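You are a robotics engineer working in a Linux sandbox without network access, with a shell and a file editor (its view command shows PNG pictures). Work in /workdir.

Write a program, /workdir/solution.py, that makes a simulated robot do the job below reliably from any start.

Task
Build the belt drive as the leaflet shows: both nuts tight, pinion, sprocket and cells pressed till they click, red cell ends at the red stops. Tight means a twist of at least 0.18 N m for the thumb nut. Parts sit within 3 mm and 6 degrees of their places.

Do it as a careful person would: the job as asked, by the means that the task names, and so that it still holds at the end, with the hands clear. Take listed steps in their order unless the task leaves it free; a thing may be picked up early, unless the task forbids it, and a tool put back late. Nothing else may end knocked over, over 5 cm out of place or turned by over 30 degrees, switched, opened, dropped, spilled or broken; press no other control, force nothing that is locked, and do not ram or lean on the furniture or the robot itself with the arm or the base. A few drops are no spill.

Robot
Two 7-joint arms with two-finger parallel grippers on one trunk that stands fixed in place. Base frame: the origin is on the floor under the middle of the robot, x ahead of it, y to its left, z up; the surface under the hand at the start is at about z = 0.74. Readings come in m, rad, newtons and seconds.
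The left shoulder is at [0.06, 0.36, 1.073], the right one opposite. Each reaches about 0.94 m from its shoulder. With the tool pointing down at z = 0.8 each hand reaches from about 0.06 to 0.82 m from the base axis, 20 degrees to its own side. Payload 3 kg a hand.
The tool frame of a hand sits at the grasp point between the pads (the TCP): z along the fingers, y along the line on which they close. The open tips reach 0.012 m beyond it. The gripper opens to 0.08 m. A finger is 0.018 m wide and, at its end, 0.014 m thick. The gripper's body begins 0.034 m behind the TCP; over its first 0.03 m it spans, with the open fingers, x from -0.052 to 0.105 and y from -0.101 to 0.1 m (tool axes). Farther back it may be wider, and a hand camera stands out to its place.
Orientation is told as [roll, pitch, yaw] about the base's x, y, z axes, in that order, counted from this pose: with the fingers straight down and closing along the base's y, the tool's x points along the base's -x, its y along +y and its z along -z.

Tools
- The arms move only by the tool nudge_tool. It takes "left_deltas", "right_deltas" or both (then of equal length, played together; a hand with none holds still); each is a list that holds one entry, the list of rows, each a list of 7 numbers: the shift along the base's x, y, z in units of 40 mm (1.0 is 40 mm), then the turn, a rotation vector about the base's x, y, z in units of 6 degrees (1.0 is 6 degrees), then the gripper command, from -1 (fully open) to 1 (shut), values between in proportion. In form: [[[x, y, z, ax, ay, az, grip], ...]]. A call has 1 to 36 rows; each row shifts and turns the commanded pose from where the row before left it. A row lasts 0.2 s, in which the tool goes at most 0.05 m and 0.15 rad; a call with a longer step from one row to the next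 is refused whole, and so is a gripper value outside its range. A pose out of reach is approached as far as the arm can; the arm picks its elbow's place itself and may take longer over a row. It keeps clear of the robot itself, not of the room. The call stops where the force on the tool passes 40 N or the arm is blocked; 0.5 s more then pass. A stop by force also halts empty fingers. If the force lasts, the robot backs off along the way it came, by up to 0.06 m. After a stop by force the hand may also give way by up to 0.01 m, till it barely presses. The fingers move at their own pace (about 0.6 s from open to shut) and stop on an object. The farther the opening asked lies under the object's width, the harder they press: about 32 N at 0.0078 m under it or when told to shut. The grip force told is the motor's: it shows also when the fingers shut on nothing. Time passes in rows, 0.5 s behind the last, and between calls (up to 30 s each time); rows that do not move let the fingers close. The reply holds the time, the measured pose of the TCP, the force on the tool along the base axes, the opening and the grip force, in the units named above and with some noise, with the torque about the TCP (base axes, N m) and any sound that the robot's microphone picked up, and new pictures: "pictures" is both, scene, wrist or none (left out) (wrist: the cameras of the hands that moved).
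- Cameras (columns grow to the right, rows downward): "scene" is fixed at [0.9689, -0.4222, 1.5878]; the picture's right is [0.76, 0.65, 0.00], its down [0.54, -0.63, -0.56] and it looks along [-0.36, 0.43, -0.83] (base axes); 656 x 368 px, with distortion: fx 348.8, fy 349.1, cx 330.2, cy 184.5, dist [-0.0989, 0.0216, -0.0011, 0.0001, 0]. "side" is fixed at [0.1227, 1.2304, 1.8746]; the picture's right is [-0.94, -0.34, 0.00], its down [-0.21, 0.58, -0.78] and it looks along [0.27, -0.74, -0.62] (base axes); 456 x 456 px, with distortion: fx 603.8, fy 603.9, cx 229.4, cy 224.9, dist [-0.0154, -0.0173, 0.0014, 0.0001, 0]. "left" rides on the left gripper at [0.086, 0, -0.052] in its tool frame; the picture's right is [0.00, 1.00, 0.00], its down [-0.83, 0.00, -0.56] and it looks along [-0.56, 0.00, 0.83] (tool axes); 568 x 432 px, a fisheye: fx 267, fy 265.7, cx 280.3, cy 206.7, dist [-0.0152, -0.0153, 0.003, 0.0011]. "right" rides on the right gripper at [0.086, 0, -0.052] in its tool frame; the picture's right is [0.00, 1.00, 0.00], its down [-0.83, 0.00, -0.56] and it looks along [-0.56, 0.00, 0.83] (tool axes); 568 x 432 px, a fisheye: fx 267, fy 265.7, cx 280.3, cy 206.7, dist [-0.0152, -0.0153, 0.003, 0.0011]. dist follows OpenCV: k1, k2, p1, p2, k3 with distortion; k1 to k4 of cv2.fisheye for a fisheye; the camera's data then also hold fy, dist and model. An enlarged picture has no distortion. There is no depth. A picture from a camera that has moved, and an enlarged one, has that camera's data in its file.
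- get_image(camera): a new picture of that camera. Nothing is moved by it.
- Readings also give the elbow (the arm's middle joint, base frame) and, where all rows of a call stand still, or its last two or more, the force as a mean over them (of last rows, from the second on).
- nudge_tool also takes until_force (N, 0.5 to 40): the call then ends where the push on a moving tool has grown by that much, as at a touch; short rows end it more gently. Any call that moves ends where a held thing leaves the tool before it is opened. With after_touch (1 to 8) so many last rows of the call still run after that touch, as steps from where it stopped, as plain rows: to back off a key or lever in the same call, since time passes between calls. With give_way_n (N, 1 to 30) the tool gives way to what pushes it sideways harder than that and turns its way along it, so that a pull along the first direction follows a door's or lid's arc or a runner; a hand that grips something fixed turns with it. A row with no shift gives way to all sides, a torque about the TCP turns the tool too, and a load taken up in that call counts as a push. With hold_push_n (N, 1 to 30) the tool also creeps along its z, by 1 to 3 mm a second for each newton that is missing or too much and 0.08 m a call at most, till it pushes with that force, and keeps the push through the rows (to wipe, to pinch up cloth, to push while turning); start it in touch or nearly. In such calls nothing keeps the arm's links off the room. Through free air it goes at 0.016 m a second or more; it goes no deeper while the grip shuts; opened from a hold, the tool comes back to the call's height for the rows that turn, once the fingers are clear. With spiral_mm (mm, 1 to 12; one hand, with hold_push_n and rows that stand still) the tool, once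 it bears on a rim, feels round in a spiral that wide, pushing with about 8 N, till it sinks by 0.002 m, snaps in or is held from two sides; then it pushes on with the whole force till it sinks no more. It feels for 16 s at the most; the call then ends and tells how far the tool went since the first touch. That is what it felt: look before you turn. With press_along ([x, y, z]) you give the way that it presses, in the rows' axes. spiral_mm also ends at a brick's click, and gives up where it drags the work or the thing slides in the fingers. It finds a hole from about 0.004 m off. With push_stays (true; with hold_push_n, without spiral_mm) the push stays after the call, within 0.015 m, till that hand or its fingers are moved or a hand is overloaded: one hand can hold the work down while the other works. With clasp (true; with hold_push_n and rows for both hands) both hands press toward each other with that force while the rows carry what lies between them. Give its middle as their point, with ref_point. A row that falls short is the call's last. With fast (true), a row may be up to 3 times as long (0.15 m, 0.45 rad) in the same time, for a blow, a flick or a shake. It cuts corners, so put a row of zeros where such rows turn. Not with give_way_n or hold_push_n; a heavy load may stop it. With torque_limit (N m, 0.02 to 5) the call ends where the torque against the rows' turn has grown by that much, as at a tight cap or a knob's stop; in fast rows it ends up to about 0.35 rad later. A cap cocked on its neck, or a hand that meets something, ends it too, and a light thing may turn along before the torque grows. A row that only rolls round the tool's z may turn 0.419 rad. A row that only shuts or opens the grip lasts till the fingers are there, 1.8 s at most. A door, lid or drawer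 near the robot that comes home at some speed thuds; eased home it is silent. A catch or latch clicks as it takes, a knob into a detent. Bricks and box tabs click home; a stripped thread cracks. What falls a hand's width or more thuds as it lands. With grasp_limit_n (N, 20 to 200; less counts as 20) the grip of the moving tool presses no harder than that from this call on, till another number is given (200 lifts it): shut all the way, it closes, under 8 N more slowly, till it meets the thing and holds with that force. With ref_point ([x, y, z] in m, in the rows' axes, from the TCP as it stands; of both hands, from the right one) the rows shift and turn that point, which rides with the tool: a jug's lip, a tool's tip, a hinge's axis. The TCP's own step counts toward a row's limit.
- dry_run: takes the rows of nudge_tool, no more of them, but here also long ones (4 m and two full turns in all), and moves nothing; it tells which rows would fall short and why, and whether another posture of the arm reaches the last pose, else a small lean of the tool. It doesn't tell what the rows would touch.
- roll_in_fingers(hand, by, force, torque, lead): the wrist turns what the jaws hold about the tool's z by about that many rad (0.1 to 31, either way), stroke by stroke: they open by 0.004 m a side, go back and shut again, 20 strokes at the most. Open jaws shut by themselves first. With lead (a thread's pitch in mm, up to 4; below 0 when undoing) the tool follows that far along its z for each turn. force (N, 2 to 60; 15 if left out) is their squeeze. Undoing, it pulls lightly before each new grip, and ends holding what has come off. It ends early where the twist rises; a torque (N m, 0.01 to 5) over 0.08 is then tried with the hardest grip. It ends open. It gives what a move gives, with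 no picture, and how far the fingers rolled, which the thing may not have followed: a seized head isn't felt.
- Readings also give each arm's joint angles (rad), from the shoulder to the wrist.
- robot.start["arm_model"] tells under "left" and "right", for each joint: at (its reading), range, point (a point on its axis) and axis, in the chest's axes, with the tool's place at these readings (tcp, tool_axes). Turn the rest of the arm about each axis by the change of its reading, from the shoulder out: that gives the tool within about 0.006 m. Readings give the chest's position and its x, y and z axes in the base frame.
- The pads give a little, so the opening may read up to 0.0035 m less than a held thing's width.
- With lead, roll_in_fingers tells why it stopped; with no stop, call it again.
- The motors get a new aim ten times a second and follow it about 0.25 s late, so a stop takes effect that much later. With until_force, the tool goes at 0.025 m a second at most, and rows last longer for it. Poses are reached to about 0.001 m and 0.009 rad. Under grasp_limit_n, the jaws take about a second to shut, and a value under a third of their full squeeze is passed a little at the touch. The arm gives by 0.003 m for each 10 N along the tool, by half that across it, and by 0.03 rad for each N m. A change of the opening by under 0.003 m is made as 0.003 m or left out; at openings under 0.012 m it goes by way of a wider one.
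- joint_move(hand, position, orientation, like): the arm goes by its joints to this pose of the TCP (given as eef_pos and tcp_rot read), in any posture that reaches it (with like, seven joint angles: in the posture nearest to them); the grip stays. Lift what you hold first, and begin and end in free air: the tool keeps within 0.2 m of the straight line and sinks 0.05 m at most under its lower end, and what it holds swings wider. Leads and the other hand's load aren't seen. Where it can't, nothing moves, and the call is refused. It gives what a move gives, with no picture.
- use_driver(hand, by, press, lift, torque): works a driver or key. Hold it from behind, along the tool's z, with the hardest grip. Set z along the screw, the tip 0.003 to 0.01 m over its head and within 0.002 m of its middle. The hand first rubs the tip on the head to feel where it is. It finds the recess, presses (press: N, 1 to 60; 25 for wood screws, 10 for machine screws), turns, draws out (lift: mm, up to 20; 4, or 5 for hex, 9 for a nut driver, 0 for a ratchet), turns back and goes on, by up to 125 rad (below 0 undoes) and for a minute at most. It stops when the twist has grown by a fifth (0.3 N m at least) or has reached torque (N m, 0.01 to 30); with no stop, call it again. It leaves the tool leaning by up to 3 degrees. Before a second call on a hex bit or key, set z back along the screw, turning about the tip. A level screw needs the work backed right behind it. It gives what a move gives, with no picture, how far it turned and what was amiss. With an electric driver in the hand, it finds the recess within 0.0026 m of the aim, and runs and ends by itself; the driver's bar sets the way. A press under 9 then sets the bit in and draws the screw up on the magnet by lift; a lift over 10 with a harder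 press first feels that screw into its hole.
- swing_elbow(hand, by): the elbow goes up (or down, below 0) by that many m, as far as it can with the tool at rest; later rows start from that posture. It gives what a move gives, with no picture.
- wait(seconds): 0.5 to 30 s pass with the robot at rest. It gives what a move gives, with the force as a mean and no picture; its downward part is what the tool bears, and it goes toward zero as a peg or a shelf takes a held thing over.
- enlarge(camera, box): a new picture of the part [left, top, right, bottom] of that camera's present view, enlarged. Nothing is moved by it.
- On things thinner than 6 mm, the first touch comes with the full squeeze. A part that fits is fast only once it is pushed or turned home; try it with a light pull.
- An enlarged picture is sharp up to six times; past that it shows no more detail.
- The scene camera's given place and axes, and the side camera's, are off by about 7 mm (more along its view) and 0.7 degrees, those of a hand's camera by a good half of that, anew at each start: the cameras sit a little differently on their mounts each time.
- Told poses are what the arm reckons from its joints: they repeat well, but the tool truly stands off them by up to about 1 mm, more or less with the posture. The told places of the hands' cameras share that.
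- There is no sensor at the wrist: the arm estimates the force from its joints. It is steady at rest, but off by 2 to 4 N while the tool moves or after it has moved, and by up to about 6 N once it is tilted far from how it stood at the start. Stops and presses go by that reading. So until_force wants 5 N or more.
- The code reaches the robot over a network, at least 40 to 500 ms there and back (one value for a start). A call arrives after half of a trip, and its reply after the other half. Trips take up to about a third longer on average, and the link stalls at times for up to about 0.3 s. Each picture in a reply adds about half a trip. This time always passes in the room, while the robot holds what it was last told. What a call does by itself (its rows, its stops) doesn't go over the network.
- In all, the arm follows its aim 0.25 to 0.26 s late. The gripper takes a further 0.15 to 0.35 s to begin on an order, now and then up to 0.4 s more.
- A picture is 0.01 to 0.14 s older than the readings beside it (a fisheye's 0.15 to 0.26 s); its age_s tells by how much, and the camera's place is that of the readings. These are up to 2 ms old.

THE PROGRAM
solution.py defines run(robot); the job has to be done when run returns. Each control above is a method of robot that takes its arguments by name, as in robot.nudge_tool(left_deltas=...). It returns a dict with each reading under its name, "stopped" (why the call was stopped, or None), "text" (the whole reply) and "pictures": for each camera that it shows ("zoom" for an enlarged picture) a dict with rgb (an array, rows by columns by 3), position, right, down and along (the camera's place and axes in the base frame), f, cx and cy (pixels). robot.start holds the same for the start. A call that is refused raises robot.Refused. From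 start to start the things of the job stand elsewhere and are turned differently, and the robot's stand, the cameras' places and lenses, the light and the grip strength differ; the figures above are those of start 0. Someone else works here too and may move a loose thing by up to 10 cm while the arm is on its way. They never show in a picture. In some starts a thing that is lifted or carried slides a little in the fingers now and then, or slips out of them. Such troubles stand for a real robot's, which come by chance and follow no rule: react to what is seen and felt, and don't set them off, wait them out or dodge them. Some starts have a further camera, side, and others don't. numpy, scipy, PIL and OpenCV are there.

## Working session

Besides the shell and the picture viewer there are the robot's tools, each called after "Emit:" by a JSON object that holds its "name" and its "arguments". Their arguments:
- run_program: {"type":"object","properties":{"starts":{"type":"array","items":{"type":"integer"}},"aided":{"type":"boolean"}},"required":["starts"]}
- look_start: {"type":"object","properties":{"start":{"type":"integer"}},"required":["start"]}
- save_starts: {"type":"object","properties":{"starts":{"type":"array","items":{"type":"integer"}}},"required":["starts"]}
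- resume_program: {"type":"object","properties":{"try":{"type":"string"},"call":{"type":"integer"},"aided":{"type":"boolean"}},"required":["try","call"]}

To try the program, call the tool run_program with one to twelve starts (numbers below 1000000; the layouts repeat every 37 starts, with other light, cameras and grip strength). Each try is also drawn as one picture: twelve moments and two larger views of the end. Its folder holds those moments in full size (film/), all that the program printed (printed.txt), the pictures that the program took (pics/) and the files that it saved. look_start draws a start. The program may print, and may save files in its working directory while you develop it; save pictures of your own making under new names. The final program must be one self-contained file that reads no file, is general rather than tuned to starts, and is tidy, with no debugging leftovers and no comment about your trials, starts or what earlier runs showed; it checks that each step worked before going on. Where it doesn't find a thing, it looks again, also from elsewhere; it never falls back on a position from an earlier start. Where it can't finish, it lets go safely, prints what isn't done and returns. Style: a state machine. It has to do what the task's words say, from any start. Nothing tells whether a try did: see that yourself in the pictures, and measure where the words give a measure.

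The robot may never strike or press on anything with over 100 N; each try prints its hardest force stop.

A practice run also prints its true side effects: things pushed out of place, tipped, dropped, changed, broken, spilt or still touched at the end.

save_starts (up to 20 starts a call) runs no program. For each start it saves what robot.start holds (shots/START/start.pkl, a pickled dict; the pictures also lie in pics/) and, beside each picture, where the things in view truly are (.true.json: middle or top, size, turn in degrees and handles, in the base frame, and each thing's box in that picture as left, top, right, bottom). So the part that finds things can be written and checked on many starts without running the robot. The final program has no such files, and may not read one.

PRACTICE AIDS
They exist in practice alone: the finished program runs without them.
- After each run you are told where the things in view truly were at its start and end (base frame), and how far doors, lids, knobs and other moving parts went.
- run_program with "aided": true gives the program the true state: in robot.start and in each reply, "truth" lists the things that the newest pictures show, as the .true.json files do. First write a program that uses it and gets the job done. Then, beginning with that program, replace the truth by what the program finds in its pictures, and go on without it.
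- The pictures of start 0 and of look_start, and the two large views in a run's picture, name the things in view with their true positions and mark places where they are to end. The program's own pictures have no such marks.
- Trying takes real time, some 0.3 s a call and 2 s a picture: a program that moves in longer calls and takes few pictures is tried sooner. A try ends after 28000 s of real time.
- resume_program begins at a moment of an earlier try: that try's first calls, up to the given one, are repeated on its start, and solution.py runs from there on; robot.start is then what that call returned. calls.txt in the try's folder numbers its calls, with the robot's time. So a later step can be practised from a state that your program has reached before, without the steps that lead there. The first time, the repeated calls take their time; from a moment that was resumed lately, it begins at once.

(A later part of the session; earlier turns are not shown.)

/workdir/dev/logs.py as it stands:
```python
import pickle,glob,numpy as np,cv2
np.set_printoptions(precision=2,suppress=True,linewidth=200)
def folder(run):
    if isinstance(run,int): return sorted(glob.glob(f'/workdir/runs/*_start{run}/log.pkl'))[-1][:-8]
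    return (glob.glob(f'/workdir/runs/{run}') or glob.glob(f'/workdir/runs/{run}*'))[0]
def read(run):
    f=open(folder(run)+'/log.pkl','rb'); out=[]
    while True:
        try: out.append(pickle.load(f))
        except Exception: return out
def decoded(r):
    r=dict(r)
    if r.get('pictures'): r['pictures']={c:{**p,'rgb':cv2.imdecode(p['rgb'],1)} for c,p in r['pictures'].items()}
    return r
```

Emit:
{"name": "run_program", "arguments": {"starts": [271,272,273,274,275,276,277,278,279,280,281,282]}}

```text
start 271: the program ran to its end; ended at 1495 s after 754 calls; force stops 0; side effects: none; picture: runs/031_start271/film.png
truly, at the start (base frame, m): can motor middle [0.488, 0.272, 0.754], turned -84.0 degrees; white bush middle [0.756, 0.393, 0.762], turned -86.0 degrees; white gear middle [0.701, -0.221, 0.757], turned -144.0 degrees; yellow bush middle [0.743, 0.26, 0.766], turned 67.0 degrees; yellow gear middle [0.68, -0.077, 0.765], turned -90.0 degrees; blue bush middle [0.688, 0.285, 0.77], turned 165.0 degrees; blue gear middle [0.515, -0.048, 0.762], turned 177.0 degrees; gear bridge middle [0.78, 0.093, 0.761], turned -90.0 degrees; motor pinion middle [0.595, 0.318, 0.762], turned -90.0 degrees; thumb nut middle [0.8, 0.225, 0.756], turned 36.0 degrees; thumb nut middle [0.745, 0.305, 0.756], turned -128.0 degrees; chain sprocket middle [0.595, -0.162, 0.764], turned -90.0 degrees; cell middle [0.806, -0.111, 0.756], turned -173.0 degrees; cell middle [0.835, -0.178, 0.747], turned -95.0 degrees; drive plate middle [0.658, 0.093, 0.792], turned -90.0 degrees; belt drive work board middle [0.68, 0.093, 0.751], turned -90.0 degrees
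truly, at the end (base frame, m): can motor middle [0.684, 0.151, 0.774], turned -34.0 degrees; white bush middle [0.684, 0.118, 0.774], turned -85.0 degrees; white gear middle [0.684, 0.119, 0.795], turned -25.0 degrees; yellow bush middle [0.683, 0.087, 0.778], turned 64.0 degrees; yellow gear middle [0.684, 0.086, 0.803], turned -93.0 degrees; blue bush middle [0.683, 0.051, 0.782], turned 166.0 degrees; blue gear middle [0.683, 0.051, 0.82], turned 129.0 degrees; gear bridge middle [0.683, 0.093, 0.819], turned -90.0 degrees; motor pinion middle [0.684, 0.151, 0.791], turned -90.0 degrees; thumb nut middle [0.684, 0.181, 0.829], turned 16.0 degrees; thumb nut middle [0.683, 0.005, 0.829], turned -152.0 degrees; chain sprocket middle [0.683, 0.051, 0.835], turned -119.0 degrees; cell middle [0.617, 0.055, 0.771], turned -90.0 degrees; cell middle [0.618, 0.131, 0.771], turned -90.0 degrees; blue t-shirt middle [0.782, -0.387, 0.775], its own corners (two of the hem, then the upper outer ends) [[0.705, -0.394, 0.745], [0.777, -0.385, 0.745], [0.833, -0.488, 0.745], [0.728, -0.312, 0.745]], the middle of its top edge [0.868, -0.411, 0.749], 20% lying open; laundry basket middle [0.78, -0.4, 0.78], turned -90.0 degrees
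Done: press the first cell in.
Done: press the second cell in.
Done: set the motor in its well.
Done: press the pinion on.
Done: put the white bush on.
Done: put the yellow bush on.
Done: put the blue bush on.
Done: put the white gear on.
Done: put the yellow gear on.
Done: put the blue gear on.
Done: put the bridge on.
Done: tighten the first nut.
Done: tighten the second nut.
Done: press the sprocket on.

start 272: the program ran to its end; ended at 1488 s after 728 calls; force stops 0; side effects: none; picture: runs/031_start272/film.png
truly, at the start (base frame, m): can motor middle [0.564, 0.078, 0.771], turned 133.0 degrees; white bush middle [0.519, 0.336, 0.753], turned 89.0 degrees; white gear middle [0.683, -0.263, 0.757], turned 82.0 degrees; yellow bush middle [0.835, 0.128, 0.757], turned -150.0 degrees; yellow gear middle [0.674, -0.1, 0.762], turned -177.0 degrees; blue bush middle [0.845, 0.228, 0.761], turned -109.0 degrees; blue gear middle [0.582, -0.157, 0.77], turned -58.0 degrees; gear bridge middle [0.78, 0.043, 0.761], turned -90.0 degrees; motor pinion middle [0.595, 0.268, 0.762], turned -90.0 degrees; thumb nut middle [0.751, 0.211, 0.756], turned 28.0 degrees; thumb nut middle [0.816, 0.272, 0.756], turned -96.0 degrees; chain sprocket middle [0.579, -0.259, 0.756], turned -87.0 degrees; cell middle [0.84, -0.128, 0.747], turned 89.0 degrees; cell middle [0.817, -0.234, 0.756], turned -106.0 degrees; drive plate middle [0.658, 0.043, 0.792], turned -90.0 degrees; belt drive work board middle [0.68, 0.043, 0.751], turned -90.0 degrees
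truly, at the end (base frame, m): can motor middle [0.685, 0.102, 0.774], turned -145.0 degrees; white bush middle [0.684, 0.07, 0.774], turned 89.0 degrees; white gear middle [0.684, 0.07, 0.795], turned -164.0 degrees; yellow bush middle [0.684, 0.038, 0.778], turned -154.0 degrees; yellow gear middle [0.684, 0.038, 0.803], turned 126.0 degrees; blue bush middle [0.683, 0.002, 0.782], turned -109.0 degrees; blue gear middle [0.683, 0.002, 0.82], turned -47.0 degrees; gear bridge middle [0.683, 0.044, 0.819], turned -90.0 degrees; motor pinion middle [0.685, 0.102, 0.791], turned 149.0 degrees; thumb nut middle [0.684, 0.132, 0.829], turned -6.0 degrees; thumb nut middle [0.683, -0.044, 0.829], turned -126.0 degrees; chain sprocket middle [0.683, 0.002, 0.835], turned -50.0 degrees; cell middle [0.618, 0.082, 0.771], turned -91.0 degrees; cell middle [0.618, 0.006, 0.771], turned -91.0 degrees; blue t-shirt middle [0.783, -0.437, 0.775], its own corners (two of the hem, then the upper outer ends) [[0.705, -0.444, 0.745], [0.777, -0.434, 0.745], [0.834, -0.538, 0.745], [0.729, -0.361, 0.745]], the middle of its top edge [0.868, -0.461, 0.749], 20% lying open; laundry basket middle [0.78, -0.45, 0.78], turned -90.0 degrees
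Done: press the first cell in.
Done: press the second cell in.
Done: set the motor in its well.
Done: press the pinion on.
Done: put the white bush on.
Done: put the yellow bush on.
Done: put the blue bush on.
Done: put the white gear on.
Done: put the yellow gear on.
Done: put the blue gear on.
Done: put the bridge on.
Done: tighten the first nut.
Done: tighten the second nut.
Done: press the sprocket on.

start 273: the program ran to its end; ended at 1510 s after 752 calls; force stops 0; side effects: none; picture: runs/031_start273/film.png
truly, at the start (base frame, m): can motor middle [0.564, 0.011, 0.771], turned 134.0 degrees; white bush middle [0.739, 0.213, 0.762], turned 129.0 degrees; white gear middle [0.618, -0.33, 0.761], turned 40.0 degrees; yellow bush middle [0.713, 0.133, 0.766], turned 23.0 degrees; yellow gear middle [0.68, -0.227, 0.765], turned -90.0 degrees; blue bush middle [0.66, 0.168, 0.77], turned -90.0 degrees; blue gear middle [0.562, -0.233, 0.77], turned 172.0 degrees; gear bridge middle [0.78, -0.057, 0.761], turned -90.0 degrees; motor pinion middle [0.595, 0.168, 0.762], turned -90.0 degrees; thumb nut middle [0.797, 0.113, 0.756], turned 167.0 degrees; thumb nut middle [0.783, 0.159, 0.756], turned 133.0 degrees; chain sprocket middle [0.517, -0.32, 0.747], turned 15.0 degrees; cell middle [0.755, -0.227, 0.762], turned -90.0 degrees; cell middle [0.789, -0.371, 0.756], turned -2.0 degrees; drive plate middle [0.658, -0.057, 0.792], turned -90.0 degrees; belt drive work board middle [0.68, -0.057, 0.751], turned -90.0 degrees
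truly, at the end (base frame, m): can motor middle [0.685, 0.002, 0.774], turned -149.0 degrees; white bush middle [0.685, -0.03, 0.774], turned 129.0 degrees; white gear middle [0.685, -0.03, 0.795], turned 142.0 degrees; yellow bush middle [0.685, -0.062, 0.778], turned 22.0 degrees; yellow gear middle [0.685, -0.062, 0.803], turned -88.0 degrees; blue bush middle [0.685, -0.098, 0.782], turned 156.0 degrees; blue gear middle [0.685, -0.098, 0.82], turned -47.0 degrees; gear bridge middle [0.685, -0.057, 0.819], turned -89.0 degrees; motor pinion middle [0.685, 0.002, 0.791], turned 171.0 degrees; thumb nut middle [0.685, -0.144, 0.829], turned -6.0 degrees; thumb nut middle [0.685, 0.032, 0.829], turned 109.0 degrees; chain sprocket middle [0.685, -0.098, 0.835], turned 15.0 degrees; cell middle [0.619, -0.095, 0.771], turned -90.0 degrees; cell middle [0.619, -0.019, 0.771], turned -90.0 degrees; blue t-shirt middle [0.783, -0.537, 0.775], its own corners (two of the hem, then the upper outer ends) [[0.705, -0.544, 0.745], [0.777, -0.534, 0.745], [0.834, -0.638, 0.745], [0.729, -0.461, 0.745]], the middle of its top edge [0.868, -0.561, 0.749], 20% lying open; laundry basket middle [0.78, -0.55, 0.78], turned -90.0 degrees
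Done: press the first cell in.
The cell is no longer where it was.
Done: press the second cell in.
Done: set the motor in its well.
Done: press the pinion on.
Done: put the white bush on.
Done: put the yellow bush on.
Done: put the blue bush on.
Done: put the white gear on.
Done: put the yellow gear on.
Done: put the blue gear on.
Done: put the bridge on.
Done: tighten the first nut.
Done: tighten the second nut.
Done: press the sprocket on.

start 274: the program ran to its end; ended at 1437 s after 751 calls; force stops 0; side effects: none; picture: runs/031_start274/film.png
truly, at the start (base frame, m): can motor middle [0.5, 0.18, 0.754], turned 92.0 degrees; white bush middle [0.659, 0.327, 0.762], turned 109.0 degrees; white gear middle [0.692, -0.313, 0.757], turned 12.0 degrees; yellow bush middle [0.795, 0.215, 0.766], turned -63.0 degrees; yellow gear middle [0.805, -0.18, 0.757], turned -1.0 degrees; blue bush middle [0.738, 0.183, 0.77], turned -52.0 degrees; blue gear middle [0.803, -0.26, 0.766], turned 178.0 degrees; gear bridge middle [0.78, -0.007, 0.761], turned -90.0 degrees; motor pinion middle [0.595, 0.218, 0.762], turned -90.0 degrees; thumb nut middle [0.699, 0.129, 0.756], turned -88.0 degrees; thumb nut middle [0.773, 0.176, 0.756], turned -180.0 degrees; chain sprocket middle [0.531, -0.268, 0.755], turned 28.0 degrees; cell middle [0.665, -0.204, 0.756], turned -27.0 degrees; cell middle [0.764, -0.345, 0.756], turned -16.0 degrees; drive plate middle [0.658, -0.007, 0.792], turned -90.0 degrees; belt drive work board middle [0.68, -0.007, 0.751], turned -90.0 degrees
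truly, at the end (base frame, m): can motor middle [0.684, 0.051, 0.774], turned 158.0 degrees; white bush middle [0.684, 0.019, 0.774], turned 110.0 degrees; white gear middle [0.683, 0.018, 0.795], turned 132.0 degrees; yellow bush middle [0.683, -0.013, 0.778], turned -64.0 degrees; yellow gear middle [0.684, -0.013, 0.803], turned 48.0 degrees; blue bush middle [0.683, -0.049, 0.782], turned -52.0 degrees; blue gear middle [0.683, -0.049, 0.82], turned -125.0 degrees; gear bridge middle [0.684, -0.007, 0.819], turned -90.0 degrees; motor pinion middle [0.684, 0.051, 0.791], turned 142.0 degrees; thumb nut middle [0.683, -0.095, 0.829], turned -117.0 degrees; thumb nut middle [0.684, 0.081, 0.829], turned 153.0 degrees; chain sprocket middle [0.683, -0.049, 0.835], turned 71.0 degrees; cell middle [0.617, -0.045, 0.771], turned -90.0 degrees; cell middle [0.618, 0.031, 0.771], turned -91.0 degrees; blue t-shirt middle [0.783, -0.487, 0.775], its own corners (two of the hem, then the upper outer ends) [[0.705, -0.494, 0.745], [0.777, -0.484, 0.745], [0.834, -0.588, 0.745], [0.729, -0.411, 0.745]], the middle of its top edge [0.868, -0.511, 0.749], 20% lying open; laundry basket middle [0.78, -0.5, 0.78], turned -90.0 degrees
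Done: press the first cell in.
Done: press the second cell in.
Done: set the motor in its well.
Done: press the pinion on.
Done: put the white bush on.
Done: put the yellow bush on.
Done: put the blue bush on.
Done: put the white gear on.
Done: put the yellow gear on.
Done: put the blue gear on.
Done: put the bridge on.
Done: tighten the first nut.
Done: tighten the second nut.
Done: press the sprocket on.

start 275: the program ran to its end; ended at 1649 s after 788 calls; force stops 0; side effects: none; picture: runs/031_start275/film.png
truly, at the start (base frame, m): can motor middle [0.562, 0.014, 0.771], turned 155.0 degrees; white bush middle [0.732, 0.312, 0.762], turned -19.0 degrees; white gear middle [0.538, -0.161, 0.757], turned 158.0 degrees; yellow bush middle [0.843, 0.011, 0.746], turned -100.0 degrees; yellow gear middle [0.653, -0.114, 0.761], turned 149.0 degrees; blue bush middle [0.817, 0.198, 0.77], turned -177.0 degrees; blue gear middle [0.662, -0.282, 0.766], turned 177.0 degrees; gear bridge middle [0.78, 0.043, 0.761], turned -90.0 degrees; motor pinion middle [0.595, 0.268, 0.762], turned -90.0 degrees; thumb nut middle [0.796, 0.235, 0.756], turned -100.0 degrees; thumb nut middle [0.702, 0.256, 0.756], turned 20.0 degrees; chain sprocket middle [0.556, -0.247, 0.756], turned -151.0 degrees; cell middle [0.83, -0.12, 0.754], turned 22.0 degrees; cell middle [0.793, -0.279, 0.756], turned -92.0 degrees; drive plate middle [0.658, 0.043, 0.792], turned -90.0 degrees; belt drive work board middle [0.68, 0.043, 0.751], turned -90.0 degrees
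truly, at the end (base frame, m): can motor middle [0.685, 0.101, 0.774], turned -118.0 degrees; white bush middle [0.684, 0.069, 0.774], turned -19.0 degrees; white gear middle [0.684, 0.069, 0.795], turned -72.0 degrees; yellow bush middle [0.684, 0.037, 0.778], turned 109.0 degrees; yellow gear middle [0.684, 0.037, 0.803], turned -93.0 degrees; blue bush middle [0.684, 0.001, 0.782], turned -178.0 degrees; blue gear middle [0.684, 0.001, 0.82], turned 6.0 degrees; gear bridge middle [0.685, 0.043, 0.819], turned -90.0 degrees; motor pinion middle [0.685, 0.101, 0.791], turned -22.0 degrees; thumb nut middle [0.684, 0.131, 0.829], turned -131.0 degrees; thumb nut middle [0.684, -0.045, 0.829], turned -14.0 degrees; chain sprocket middle [0.684, 0.001, 0.835], turned -138.0 degrees; cell middle [0.618, 0.081, 0.771], turned -91.0 degrees; cell middle [0.618, 0.005, 0.771], turned -90.0 degrees; blue t-shirt middle [0.782, -0.437, 0.775], its own corners (two of the hem, then the upper outer ends) [[0.705, -0.444, 0.745], [0.777, -0.435, 0.745], [0.833, -0.538, 0.745], [0.728, -0.362, 0.745]], the middle of its top edge [0.868, -0.461, 0.749], 20% lying open; laundry basket middle [0.78, -0.45, 0.78], turned -90.0 degrees
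Done: press the first cell in.
Done: press the second cell in.
Done: set the motor in its well.
Done: press the pinion on.
Done: put the white bush on.
Done: put the yellow bush on.
Done: put the blue bush on.
Done: put the white gear on.
Done: put the yellow gear on.
Done: put the blue gear on.
Trouble in 'aim': the right arm was stopped: stopped in row 6 (right hand): the held thing left the tool; the commanded pose is now the measured one.
Done: put the bridge on.
Done: tighten the first nut.
Done: tighten the second nut.
Done: press the sprocket on.

start 276: the program ran to its end; ended at 1776 s after 825 calls; force stops 0; side effects: none; picture: runs/031_start276/film.png
truly, at the start (base frame, m): can motor middle [0.54, -0.029, 0.771], turned 58.0 degrees; white bush middle [0.521, 0.3, 0.746], turned -111.0 degrees; white gear middle [0.692, -0.237, 0.761], turned 127.0 degrees; yellow bush middle [0.78, 0.252, 0.766], turned 172.0 degrees; yellow gear middle [0.712, -0.12, 0.761], turned -176.0 degrees; blue bush middle [0.844, 0.153, 0.761], turned -99.0 degrees; blue gear middle [0.554, -0.137, 0.766], turned 20.0 degrees; gear bridge middle [0.78, 0.043, 0.761], turned -90.0 degrees; motor pinion middle [0.595, 0.268, 0.762], turned -90.0 degrees; thumb nut middle [0.757, 0.207, 0.756], turned 167.0 degrees; thumb nut middle [0.73, 0.268, 0.756], turned -90.0 degrees; chain sprocket middle [0.579, -0.253, 0.756], turned -144.0 degrees; cell middle [0.793, -0.18, 0.756], turned 79.0 degrees; cell middle [0.809, -0.255, 0.756], turned 134.0 degrees; drive plate middle [0.658, 0.043, 0.792], turned -90.0 degrees; belt drive work board middle [0.68, 0.043, 0.751], turned -90.0 degrees
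truly, at the end (base frame, m): can motor middle [0.684, 0.1, 0.774], turned 135.0 degrees; white bush middle [0.684, 0.068, 0.774], turned -73.0 degrees; white gear middle [0.684, 0.069, 0.795], turned -125.0 degrees; yellow bush middle [0.683, 0.037, 0.778], turned 172.0 degrees; yellow gear middle [0.683, 0.037, 0.803], turned 168.0 degrees; blue bush middle [0.684, 0.0, 0.782], turned 4.0 degrees; blue gear middle [0.684, 0.001, 0.82], turned 48.0 degrees; gear bridge middle [0.683, 0.042, 0.819], turned -90.0 degrees; motor pinion middle [0.684, 0.1, 0.791], turned 68.0 degrees; thumb nut middle [0.684, 0.131, 0.829], turned 143.0 degrees; thumb nut middle [0.683, -0.045, 0.829], turned -115.0 degrees; chain sprocket middle [0.684, 0.001, 0.835], turned -145.0 degrees; cell middle [0.618, 0.005, 0.771], turned -90.0 degrees; cell middle [0.618, 0.081, 0.771], turned -90.0 degrees; blue t-shirt middle [0.783, -0.437, 0.775], its own corners (two of the hem, then the upper outer ends) [[0.705, -0.444, 0.745], [0.777, -0.434, 0.745], [0.834, -0.538, 0.745], [0.729, -0.361, 0.745]], the middle of its top edge [0.868, -0.461, 0.749], 20% lying open; laundry basket middle [0.78, -0.45, 0.78], turned -90.0 degrees
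Done: press the first cell in.
Done: press the second cell in.
Done: set the motor in its well.
Trouble in 'aim': the left arm was stopped: stopped in row 9 (left hand): the held thing left the tool; the commanded pose is now the measured one.
Done, but not felt to be fast: press the pinion on.
Done: put the white bush on.
Done: put the yellow bush on.
Trouble in 'aim': the left arm was stopped: stopped in row 6 (left hand): the held thing left the tool; the commanded pose is now the measured one.
Done: put the blue bush on.
Done: put the white gear on.
Done: put the yellow gear on.
Done: put the blue gear on.
Done: put the bridge on.
Done: tighten the first nut.
Done: tighten the second nut.
Done: press the sprocket on.

start 277: the program ran to its end; ended at 1564 s after 730 calls; force stops 0; side effects: none; picture: runs/031_start277/film.png
truly, at the start (base frame, m): can motor middle [0.554, 0.084, 0.771], turned 135.0 degrees; white bush middle [0.789, 0.327, 0.762], turned -152.0 degrees; white gear middle [0.736, -0.266, 0.757], turned 25.0 degrees; yellow bush middle [0.841, 0.054, 0.757], turned -148.0 degrees; yellow gear middle [0.822, -0.167, 0.757], turned -167.0 degrees; blue bush middle [0.816, 0.106, 0.77], turned -56.0 degrees; blue gear middle [0.551, -0.104, 0.766], turned -103.0 degrees; gear bridge middle [0.78, 0.043, 0.761], turned -90.0 degrees; motor pinion middle [0.595, 0.268, 0.762], turned -90.0 degrees; thumb nut middle [0.845, 0.174, 0.747], turned -161.0 degrees; thumb nut middle [0.798, 0.216, 0.756], turned 171.0 degrees; chain sprocket middle [0.591, -0.283, 0.756], turned -77.0 degrees; cell middle [0.803, -0.098, 0.756], turned -112.0 degrees; cell middle [0.822, -0.252, 0.756], turned 173.0 degrees; drive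 plate middle [0.658, 0.043, 0.792], turned -90.0 degrees; belt drive work board middle [0.68, 0.043, 0.751], turned -90.0 degrees
truly, at the end (base frame, m): can motor middle [0.684, 0.101, 0.774], turned -151.0 degrees; white bush middle [0.683, 0.069, 0.774], turned -149.0 degrees; white gear middle [0.683, 0.07, 0.795], turned -155.0 degrees; yellow bush middle [0.683, 0.037, 0.778], turned 107.0 degrees; yellow gear middle [0.684, 0.038, 0.803], turned -115.0 degrees; blue bush middle [0.683, 0.002, 0.782], turned -56.0 degrees; blue gear middle [0.683, 0.002, 0.82], turned -131.0 degrees; gear bridge middle [0.683, 0.044, 0.819], turned -90.0 degrees; motor pinion middle [0.684, 0.101, 0.791], turned -172.0 degrees; thumb nut middle [0.683, -0.045, 0.829], turned 71.0 degrees; thumb nut middle [0.684, 0.131, 0.829], turned 147.0 degrees; chain sprocket middle [0.683, 0.002, 0.835], turned -68.0 degrees; cell middle [0.617, 0.006, 0.771], turned -90.0 degrees; cell middle [0.618, 0.082, 0.771], turned -90.0 degrees; blue t-shirt middle [0.783, -0.437, 0.775], its own corners (two of the hem, then the upper outer ends) [[0.705, -0.444, 0.745], [0.777, -0.434, 0.745], [0.834, -0.538, 0.745], [0.729, -0.361, 0.745]], the middle of its top edge [0.868, -0.461, 0.749], 20% lying open; laundry basket middle [0.78, -0.45, 0.78], turned -90.0 degrees
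Done: press the first cell in.
Done: press the second cell in.
Done: set the motor in its well.
Done: press the pinion on.
Done: put the white bush on.
Done: put the yellow bush on.
Done: put the blue bush on.
Done: put the white gear on.
Done: put the yellow gear on.
Done: put the blue gear on.
Done: put the bridge on.
Done: tighten the first nut.
Done: tighten the second nut.
Done: press the sprocket on.

start 278: the program ran to its end; ended at 1606 s after 701 calls; force stops 0; side effects: none; picture: runs/031_start278/film.png
truly, at the start (base frame, m): can motor middle [0.62, 0.277, 0.771], turned -96.0 degrees; white bush middle [0.739, 0.409, 0.762], turned 108.0 degrees; white gear middle [0.698, -0.185, 0.761], turned 144.0 degrees; yellow bush middle [0.842, 0.284, 0.757], turned 91.0 degrees; yellow gear middle [0.68, -0.077, 0.765], turned -90.0 degrees; blue bush middle [0.812, 0.202, 0.77], turned -99.0 degrees; blue gear middle [0.538, -0.098, 0.766], turned -52.0 degrees; gear bridge middle [0.78, 0.093, 0.761], turned -90.0 degrees; motor pinion middle [0.595, 0.318, 0.762], turned -90.0 degrees; thumb nut middle [0.802, 0.295, 0.756], turned -170.0 degrees; thumb nut middle [0.73, 0.318, 0.756], turned -90.0 degrees; chain sprocket middle [0.576, -0.192, 0.756], turned -104.0 degrees; cell middle [0.802, -0.057, 0.756], turned 71.0 degrees; cell middle [0.822, -0.152, 0.756], turned -5.0 degrees; drive plate middle [0.658, 0.093, 0.792], turned -90.0 degrees; belt drive work board middle [0.68, 0.093, 0.751], turned -90.0 degrees
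truly, at the end (base frame, m): can motor middle [0.685, 0.15, 0.774], turned -100.0 degrees; white bush middle [0.684, 0.118, 0.774], turned 108.0 degrees; white gear middle [0.684, 0.118, 0.795], turned -100.0 degrees; yellow bush middle [0.684, 0.086, 0.778], turned 90.0 degrees; yellow gear middle [0.684, 0.086, 0.803], turned -91.0 degrees; blue bush middle [0.683, 0.051, 0.782], turned -101.0 degrees; blue gear middle [0.683, 0.051, 0.82], turned -9.0 degrees; gear bridge middle [0.683, 0.093, 0.819], turned -91.0 degrees; motor pinion middle [0.685, 0.15, 0.791], turned -144.0 degrees; thumb nut middle [0.685, 0.181, 0.829], turned 163.0 degrees; thumb nut middle [0.682, 0.005, 0.829], turned -122.0 degrees; chain sprocket middle [0.683, 0.051, 0.835], turned -104.0 degrees; cell middle [0.618, 0.132, 0.771], turned -91.0 degrees; cell middle [0.617, 0.056, 0.771], turned -91.0 degrees; blue t-shirt middle [0.783, -0.387, 0.775], its own corners (two of the hem, then the upper outer ends) [[0.705, -0.394, 0.745], [0.777, -0.384, 0.745], [0.833, -0.488, 0.745], [0.729, -0.311, 0.745]], the middle of its top edge [0.868, -0.411, 0.749], 20% lying open; laundry basket middle [0.78, -0.4, 0.78], turned -90.0 degrees
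Done: press the first cell in.
Done: press the second cell in.
Done: set the motor in its well.
Done: press the pinion on.
Done: put the white bush on.
Done: put the yellow bush on.
Done: put the blue bush on.
Done: put the white gear on.
Done: put the yellow gear on.
Done: put the blue gear on.
Done: put the bridge on.
Done: tighten the first nut.
Done: tighten the second nut.
Done: press the sprocket on.

start 279: the program ran to its end; ended at 1672 s after 867 calls; force stops 0; side effects: none; picture: runs/031_start279/film.png
truly, at the start (base frame, m): can motor middle [0.459, -0.03, 0.762], turned -177.0 degrees; white bush middle [0.761, 0.267, 0.762], turned -153.0 degrees; white gear middle [0.609, -0.377, 0.757], turned 123.0 degrees; yellow bush middle [0.853, 0.058, 0.757], turned 94.0 degrees; yellow gear middle [0.68, -0.227, 0.765], turned -90.0 degrees; blue bush middle [0.695, 0.171, 0.77], turned -144.0 degrees; blue gear middle [0.563, -0.236, 0.77], turned 59.0 degrees; gear bridge middle [0.78, -0.057, 0.761], turned -90.0 degrees; motor pinion middle [0.595, 0.168, 0.762], turned -90.0 degrees; thumb nut middle [0.743, 0.094, 0.756], turned -87.0 degrees; thumb nut middle [0.815, 0.148, 0.756], turned -44.0 degrees; chain sprocket middle [0.507, -0.337, 0.747], turned -60.0 degrees; cell middle [0.755, -0.227, 0.762], turned -90.0 degrees; cell middle [0.695, -0.393, 0.756], turned -2.0 degrees; drive plate middle [0.658, -0.057, 0.792], turned -90.0 degrees; belt drive work board middle [0.68, -0.057, 0.751], turned -90.0 degrees
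truly, at the end (base frame, m): can motor middle [0.685, 0.0, 0.774], turned -178.0 degrees; white bush middle [0.685, -0.032, 0.774], turned -154.0 degrees; white gear middle [0.684, -0.032, 0.795], turned 120.0 degrees; yellow bush middle [0.685, -0.064, 0.778], turned 95.0 degrees; yellow gear middle [0.684, -0.064, 0.803], turned -91.0 degrees; blue bush middle [0.684, -0.1, 0.782], turned -145.0 degrees; blue gear middle [0.684, -0.1, 0.82], turned 74.0 degrees; gear bridge middle [0.685, -0.058, 0.819], turned -90.0 degrees; motor pinion middle [0.685, 0.0, 0.791], turned 56.0 degrees; thumb nut middle [0.685, 0.03, 0.829], turned -111.0 degrees; thumb nut middle [0.684, -0.146, 0.829], turned 164.0 degrees; chain sprocket middle [0.684, -0.1, 0.835], turned -61.0 degrees; cell middle [0.618, -0.096, 0.771], turned -90.0 degrees; cell middle [0.618, -0.02, 0.771], turned -90.0 degrees; blue t-shirt middle [0.783, -0.537, 0.775], its own corners (two of the hem, then the upper outer ends) [[0.705, -0.544, 0.745], [0.777, -0.534, 0.745], [0.834, -0.638, 0.745], [0.729, -0.461, 0.745]], the middle of its top edge [0.868, -0.561, 0.749], 20% lying open; laundry basket middle [0.78, -0.55, 0.78], turned -90.0 degrees
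Done: press the first cell in.
Done: press the second cell in.
Done: set the motor in its well.
Trouble in 'aim': the left arm was stopped: stopped in row 7 (left hand): the held thing left the tool; the commanded pose is now the measured one.
Done, but not felt to be fast: press the pinion on.
Done: put the white bush on.
Done: put the yellow bush on.
Done: put the blue bush on.
Done: put the white gear on.
Done: put the yellow gear on.
Done: put the blue gear on.
Trouble in 'aim': the right arm was stopped: stopped in row 6 (right hand): the held thing left the tool; the commanded pose is now the measured one.
Done: put the bridge on.
Done: tighten the first nut.
Done: tighten the second nut.
Done: press the sprocket on.

start 280: the program ran to its end; ended at 1634 s after 773 calls; force stops 0; side effects: none; picture: runs/031_start280/film.png
truly, at the start (base frame, m): can motor middle [0.539, 0.27, 0.771], turned 139.0 degrees; white bush middle [0.688, 0.351, 0.762], turned -72.0 degrees; white gear middle [0.721, -0.169, 0.76], turned -135.0 degrees; yellow bush middle [0.742, 0.179, 0.766], turned 25.0 degrees; yellow gear middle [0.792, -0.045, 0.757], turned 175.0 degrees; blue bush middle [0.767, 0.307, 0.77], turned -156.0 degrees; blue gear middle [0.544, -0.062, 0.766], turned -122.0 degrees; gear bridge middle [0.78, 0.093, 0.761], turned -90.0 degrees; motor pinion middle [0.595, 0.318, 0.762], turned -90.0 degrees; thumb nut middle [0.718, 0.293, 0.756], turned 17.0 degrees; thumb nut middle [0.813, 0.317, 0.756], turned -1.0 degrees; chain sprocket middle [0.585, -0.208, 0.756], turned -141.0 degrees; cell middle [0.81, -0.108, 0.756], turned 51.0 degrees; cell middle [0.887, -0.245, 0.747], turned 58.0 degrees; drive plate middle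 [0.658, 0.093, 0.792], turned -90.0 degrees; belt drive work board middle [0.68, 0.093, 0.751], turned -90.0 degrees
truly, at the end (base frame, m): can motor middle [0.684, 0.15, 0.774], turned 138.0 degrees; white bush middle [0.683, 0.118, 0.774], turned -73.0 degrees; white gear middle [0.683, 0.118, 0.795], turned -42.0 degrees; yellow bush middle [0.683, 0.087, 0.778], turned 24.0 degrees; yellow gear middle [0.683, 0.087, 0.803], turned -163.0 degrees; blue bush middle [0.683, 0.051, 0.782], turned -158.0 degrees; blue gear middle [0.683, 0.051, 0.82], turned -125.0 degrees; gear bridge middle [0.684, 0.093, 0.819], turned -91.0 degrees; motor pinion middle [0.684, 0.15, 0.791], turned 149.0 degrees; thumb nut middle [0.683, 0.005, 0.829], turned -6.0 degrees; thumb nut middle [0.684, 0.181, 0.829], turned -26.0 degrees; chain sprocket middle [0.683, 0.051, 0.835], turned -147.0 degrees; cell middle [0.617, 0.055, 0.771], turned -91.0 degrees; cell middle [0.618, 0.131, 0.771], turned -91.0 degrees; blue t-shirt middle [0.782, -0.387, 0.775], its own corners (two of the hem, then the upper outer ends) [[0.705, -0.394, 0.745], [0.777, -0.385, 0.745], [0.833, -0.488, 0.745], [0.728, -0.312, 0.745]], the middle of its top edge [0.868, -0.411, 0.749], 20% lying open; laundry basket middle [0.78, -0.4, 0.78], turned -90.0 degrees
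Done: press the first cell in.
Done: press the second cell in.
Done: set the motor in its well.
Done: press the pinion on.
Done: put the white bush on.
Done: put the yellow bush on.
Done: put the blue bush on.
Done: put the white gear on.
Done: put the yellow gear on.
Done: put the blue gear on.
Done: put the bridge on.
Done: tighten the first nut.
Done: tighten the second nut.
Done: press the sprocket on.

start 281: the program ran to its end; ended at 1386 s after 696 calls; force stops 0; side effects: none; picture: runs/031_start281/film.png
truly, at the start (base frame, m): can motor middle [0.623, 0.192, 0.771], turned 28.0 degrees; white bush middle [0.793, 0.287, 0.762], turned -18.0 degrees; white gear middle [0.631, -0.269, 0.757], turned -86.0 degrees; yellow bush middle [0.739, 0.198, 0.766], turned 79.0 degrees; yellow gear middle [0.68, -0.127, 0.765], turned -90.0 degrees; blue bush middle [0.742, 0.055, 0.77], turned -10.0 degrees; blue gear middle [0.546, -0.166, 0.766], turned -90.0 degrees; gear bridge middle [0.78, 0.043, 0.761], turned -90.0 degrees; motor pinion middle [0.595, 0.268, 0.762], turned -90.0 degrees; thumb nut middle [0.809, 0.182, 0.756], turned 165.0 degrees; thumb nut middle [0.842, 0.234, 0.747], turned 164.0 degrees; chain sprocket middle [0.554, -0.288, 0.756], turned -90.0 degrees; cell middle [0.797, -0.132, 0.756], turned -2.0 degrees; cell middle [0.794, -0.272, 0.756], turned -66.0 degrees; drive plate middle [0.658, 0.043, 0.792], turned -90.0 degrees; belt drive work board middle [0.68, 0.043, 0.751], turned -90.0 degrees
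truly, at the end (base frame, m): can motor middle [0.684, 0.101, 0.774], turned 28.0 degrees; white bush middle [0.683, 0.069, 0.774], turned -18.0 degrees; white gear middle [0.683, 0.069, 0.795], turned -26.0 degrees; yellow bush middle [0.683, 0.037, 0.778], turned 79.0 degrees; yellow gear middle [0.683, 0.037, 0.803], turned -90.0 degrees; blue bush middle [0.683, 0.001, 0.782], turned -10.0 degrees; blue gear middle [0.683, 0.001, 0.82], turned -93.0 degrees; gear bridge middle [0.683, 0.042, 0.819], turned -90.0 degrees; motor pinion middle [0.684, 0.101, 0.791], turned -23.0 degrees; thumb nut middle [0.683, 0.131, 0.829], turned 133.0 degrees; thumb nut middle [0.683, -0.045, 0.829], turned 133.0 degrees; chain sprocket middle [0.683, 0.001, 0.835], turned -75.0 degrees; cell middle [0.617, 0.005, 0.771], turned -90.0 degrees; cell middle [0.617, 0.081, 0.771], turned -90.0 degrees; blue t-shirt middle [0.782, -0.437, 0.775], its own corners (two of the hem, then the upper outer ends) [[0.705, -0.444, 0.745], [0.777, -0.435, 0.745], [0.833, -0.538, 0.745], [0.728, -0.362, 0.745]], the middle of its top edge [0.868, -0.461, 0.749], 20% lying open; laundry basket middle [0.78, -0.45, 0.78], turned -90.0 degrees
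Done: press the first cell in.
Done: press the second cell in.
Done: set the motor in its well.
Done: press the pinion on.
Done: put the white bush on.
Done: put the yellow bush on.
Done: put the blue bush on.
Done: put the white gear on.
Done: put the yellow gear on.
Done: put the blue gear on.
Done: put the bridge on.
Done: tighten the first nut.
Done: tighten the second nut.
Done: press the sprocket on.

start 282: the program ran to its end; ended at 1558 s after 770 calls; force stops 0; side effects: none; picture: runs/031_start282/film.png
truly, at the start (base frame, m): can motor middle [0.569, 0.095, 0.771], turned -93.0 degrees; white bush middle [0.584, 0.312, 0.762], turned 131.0 degrees; white gear middle [0.594, -0.154, 0.762], turned -4.0 degrees; yellow bush middle [0.692, 0.257, 0.766], turned -42.0 degrees; yellow gear middle [0.813, -0.151, 0.757], turned 16.0 degrees; blue bush middle [0.846, 0.133, 0.751], turned 83.0 degrees; blue gear middle [0.522, -0.173, 0.763], turned -4.0 degrees; gear bridge middle [0.78, 0.043, 0.761], turned -90.0 degrees; motor pinion middle [0.595, 0.268, 0.762], turned -90.0 degrees; thumb nut middle [0.695, 0.198, 0.756], turned -26.0 degrees; thumb nut middle [0.807, 0.242, 0.756], turned 65.0 degrees; chain sprocket middle [0.562, -0.305, 0.754], turned 119.0 degrees; cell middle [0.731, -0.122, 0.756], turned -85.0 degrees; cell middle [0.798, -0.237, 0.756], turned 174.0 degrees; drive plate middle [0.658, 0.043, 0.792], turned -90.0 degrees; belt drive work board middle [0.68, 0.043, 0.751], turned -90.0 degrees
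truly, at the end (base frame, m): can motor middle [0.684, 0.102, 0.774], turned -29.0 degrees; white bush middle [0.684, 0.07, 0.774], turned 130.0 degrees; white gear middle [0.684, 0.07, 0.795], turned 25.0 degrees; yellow bush middle [0.683, 0.038, 0.778], turned -41.0 degrees; yellow gear middle [0.684, 0.038, 0.803], turned 83.0 degrees; blue bush middle [0.684, 0.002, 0.782], turned -174.0 degrees; blue gear middle [0.684, 0.002, 0.82], turned 64.0 degrees; gear bridge middle [0.683, 0.045, 0.819], turned -90.0 degrees; motor pinion middle [0.684, 0.102, 0.791], turned -142.0 degrees; thumb nut middle [0.684, -0.044, 0.829], turned -54.0 degrees; thumb nut middle [0.684, 0.132, 0.829], turned 35.0 degrees; chain sprocket middle [0.684, 0.002, 0.835], turned -177.0 degrees; cell middle [0.618, 0.082, 0.771], turned -91.0 degrees; cell middle [0.618, 0.006, 0.771], turned -91.0 degrees; blue t-shirt middle [0.783, -0.437, 0.775], its own corners (two of the hem, then the upper outer ends) [[0.705, -0.444, 0.745], [0.777, -0.434, 0.745], [0.834, -0.538, 0.745], [0.729, -0.361, 0.745]], the middle of its top edge [0.868, -0.461, 0.749], 20% lying open; laundry basket middle [0.78, -0.45, 0.78], turned -90.0 degrees
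Done: press the first cell in.
Done: press the second cell in.
The motor is no longer where it was.
Done: set the motor in its well.
Done: press the pinion on.
Done: put the white bush on.
Done: put the yellow bush on.
Done: put the blue bush on.
Done: put the white gear on.
Done: put the yellow gear on.
Done: put the blue gear on.
Done: put the bridge on.
Done: tighten the first nut.
Done: tighten the second nut.
Done: press the sprocket on.
```

```bash
cd /workdir; ls runs/031_start276; cat dev/calls.py; cat dev/fr.py; for s in 276 279; do echo == $s; grep -n -i "heard" runs/031_start$s/calls.txt | cut -c1-200 | head -20; done; head -c 1500 runs/031_start276/calls.txt
```

```text
calls.txt
film
film.png
pics
printed.txt
solution.py
# calls.py run first last [full]
import sys
from logs import *
import numpy as np
L=read(sys.argv[1] if not sys.argv[1].isdigit() else int(sys.argv[1])); a,b=int(sys.argv[2]),int(sys.argv[3]); full=len(sys.argv)>4
f=lambda v,k=1,p=1:'('+','.join('%.*f'%(p,k*x) for x in np.ravel(v))+')'
for i in range(a,min(b+1,len(L))):
    n,k,r,w,c=L[i]
    if n in('enlarge','get_image'): print(i,n); continue
    h=k.get('hand') or ('left' if 'left_deltas' in k else 'right')
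    rows=k.get(h+'_deltas'); o={x:y for x,y in k.items() if 'deltas' not in x and x not in('hand','press_along')}
    d='' if rows is None else '%d rows d%s g%.0f'%(len(rows[0]),f(np.sum(rows[0],0)[:3],40),(1-rows[0][-1][6])*40)
    extra=[l for l in r['text'].splitlines() if not l.startswith(('left_','right_','time_s','chest'))]
    print(i,n[:5],h[0],d,o or '','t%.0f'%r['time_s'],f(r[h+'_eef_pos'],1e3),f(r[h+'_tcp_rot'],57.3,0),'F',f(r[h+'_force'],1,0),'w%.1f'%(r[h+'_width']*1e3),(f(r[h+'_joint angles'],1,2) if full else ''),' | '.join(extra)[:420 if full else 260])
"""views of a try of the final build, rebuilt from its saved pictures"""
import glob,json,os,pickle
from replay import *
np.set_printoptions(precision=2,suppress=True,linewidth=160)
MOUNT=Run('027_start222').job(0).arms[0].camera.mount.copy()
class Final:
    def __init__(s,run):
        s.dir='/workdir/runs/'+run
        s.files={int(os.path.basename(f).split('_')[0]):f for f in glob.glob(s.dir+'/pics/*.png') if not os.path.basename(f).startswith('000')}
        s.nums=sorted(s.files)
        s.cam={h:Camera(MOUNT.copy(),guess_board_colour(s.pic(n))) for h,n in(('left',1),('right',2))}
        try: s.cam,s.plate,s.furniture,s.parts=pickle.load(open(f'/tmp/fr_{run}.pkl','rb'))
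        except Exception:
            s.survey(); pickle.dump((s.cam,s.plate,s.furniture,s.parts),open(f'/tmp/fr_{run}.pkl','wb'))
    def pic(s,n):
        p=json.load(open(s.files[n][:-4]+'.json')); p['rgb']=cv2.imread(s.files[n])[:,:,::-1].copy(); return p
    def tool(s,n):
        p=json.load(open(s.files[n][:-4]+'.json')); axes=np.transpose([p[a] for a in('right','down','along')])
        return pose(1000*np.array(p['position']),Rotation.from_matrix(axes).as_matrix())@inverse(MOUNT)
    def view(s,n,hand=None,opening=80,load=None):
        hand=hand or os.path.basename(s.files[n]).split('_')[1][:-4]
        return View(s.pic(n),s.cam[hand],s.tool(n),opening,load)
    def survey(s):
        n=s.nums[2:]; b=Bench(rough_plate([s.view(k) for k in n[:2]])); views={}; plates=[]
        for h,part in(('left',n[2:12]),('right',n[12:22])):
            views[h]=[s.view(k) for k in part[:5]]
            fit=calibrate(s.cam[h],b.plate,[s.view(k,h) for k in part[5:]]); b.plate=fit.pose; b.learn_colour(s.cam[h],views[h]); plates.append(fit.pose)
        d=inverse(plates[0])@plates[1]; b.plate=plates[0]@pose(d[:3,3]/2,turn(rotation_vector(d[:3,:3])/2))
        b.find_furniture([v for h in views for v in views[h][1:3]]); b.find_parts([v for h in views for v in views[h]])
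        s.plate=b.plate; s.furniture=[(('LEAFLET' if t.shape is LEAFLET else 'BASKET'),t.pose) for t in b.furniture]
        s.parts=[(KIT.index(p.kind),p.pose) for p in b.parts]
    def bench(s,done):
        b=Bench(s.plate); b.furniture=[Thing(globals()[n],p) for n,p in s.furniture]; b.parts=[Part(KIT[k].shape,p,KIT[k]) for k,p in s.parts]; b.surveyed=True
        for st in STEPS[:done]:
            p=next(p for p in b.parts if p.kind is st.kind and not p.fitted); p.pose=b.plate@st.seat; p.fitted=True
        return b
if __name__=='__main__':
    for r in('028_start253','028_start234','028_start255'):
        f=Final(r); print(r,f.plate[:3,3],len(f.parts),[(n,p[:3,3]) for n,p in f.furniture])
    f=Final('028_start253')
    for n in f.nums:
        if 280<n<400: t=f.tool(n); print(n,os.path.basename(f.files[n]),t[:3,3],t[:3,2])
def dd(a,b,kind=None):
    m=kind.shape.middle if kind else np.zeros(3)
    return 'd%s ang %.1f'%(F_(apply(b,m)-apply(a,m)),angle_between(a[:3,2],b[:3,2])/DEG)
== 276
== 279
1 0.2 s get_image
2 0.7 s get_image
3 2.8 s nudge_tool
4 3.1 s get_image
5 5.1 s nudge_tool
6 5.4 s get_image
7 9.1 s nudge_tool
8 11.1 s nudge_tool
9 11.4 s get_image
10 13.8 s nudge_tool
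11 14.1 s get_image
12 16.3 s nudge_tool
13 16.6 s get_image
14 19.0 s nudge_tool
15 19.3 s get_image
16 21.6 s nudge_tool
17 21.9 s get_image
18 23.1 s nudge_tool
19 24.4 s wait
20 24.7 s enlarge
21 28.1 s nudge_tool
22 29.4 s wait
23 29.7 s enlarge
24 33.5 s nudge_tool
25 34.8 s wait
26 35.1 s enlarge
27 37.9 s nudge_tool
28 39.2 s wait
29 39.5 s enlarge
30 43.5 s nudge_tool
31 44.8 s wait
32 45.0 s enlarge
33 51.4 s nudge_tool
34 54.5 s nudge_tool
35 54.8 s get_image
36 57.1 s nudge_tool
37 57.5 s get_image
38 59.8 s nudge_tool
39 60.1 s get_image
40 62.6 s nudge_tool
41 62.9 s get_image
42 65.3 s nudge_tool
43 65.6 s get_image
44 66.8 s nudge_tool
45 68.1 s wait
46 68.4 s enlarge
47 71.8 s nudge_tool
48 73.1 s wait
49 73.4 s enlarge
50 77.2 s nudge_tool
51 78.5 s wait
52 78.8 s enlarge
53 81.5 s nudge_tool
54 82.8 s wait
55 83.1 s enlarge
56 87.1 s nudge_tool
57 88.4 s wait
58 88.7 s enlarge
59 122.4 s nudge_tool
60 123.7 s wait
61 124.0 s enlarge
62 125.8 s nudge_tool
63 127.1 s wait
64 127.4 s enlarge
65 130.2 s nudge_tool
66 131.6 s nudge_tool
67 134.0 s nudge_tool
68 135.2 s nudge_tool
69 136.7 s nudge_tool
70 138.5 s nudge_tool
71 146.7 s nudge_tool
72 147.7 s nudge_tool
73 149.0 s wait
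74 149.3 s enlarge
75 150.8 s wait
76 151.1 s enlarge
77 152.9 s nudge_tool
78 154.2 s wait
79 1
```

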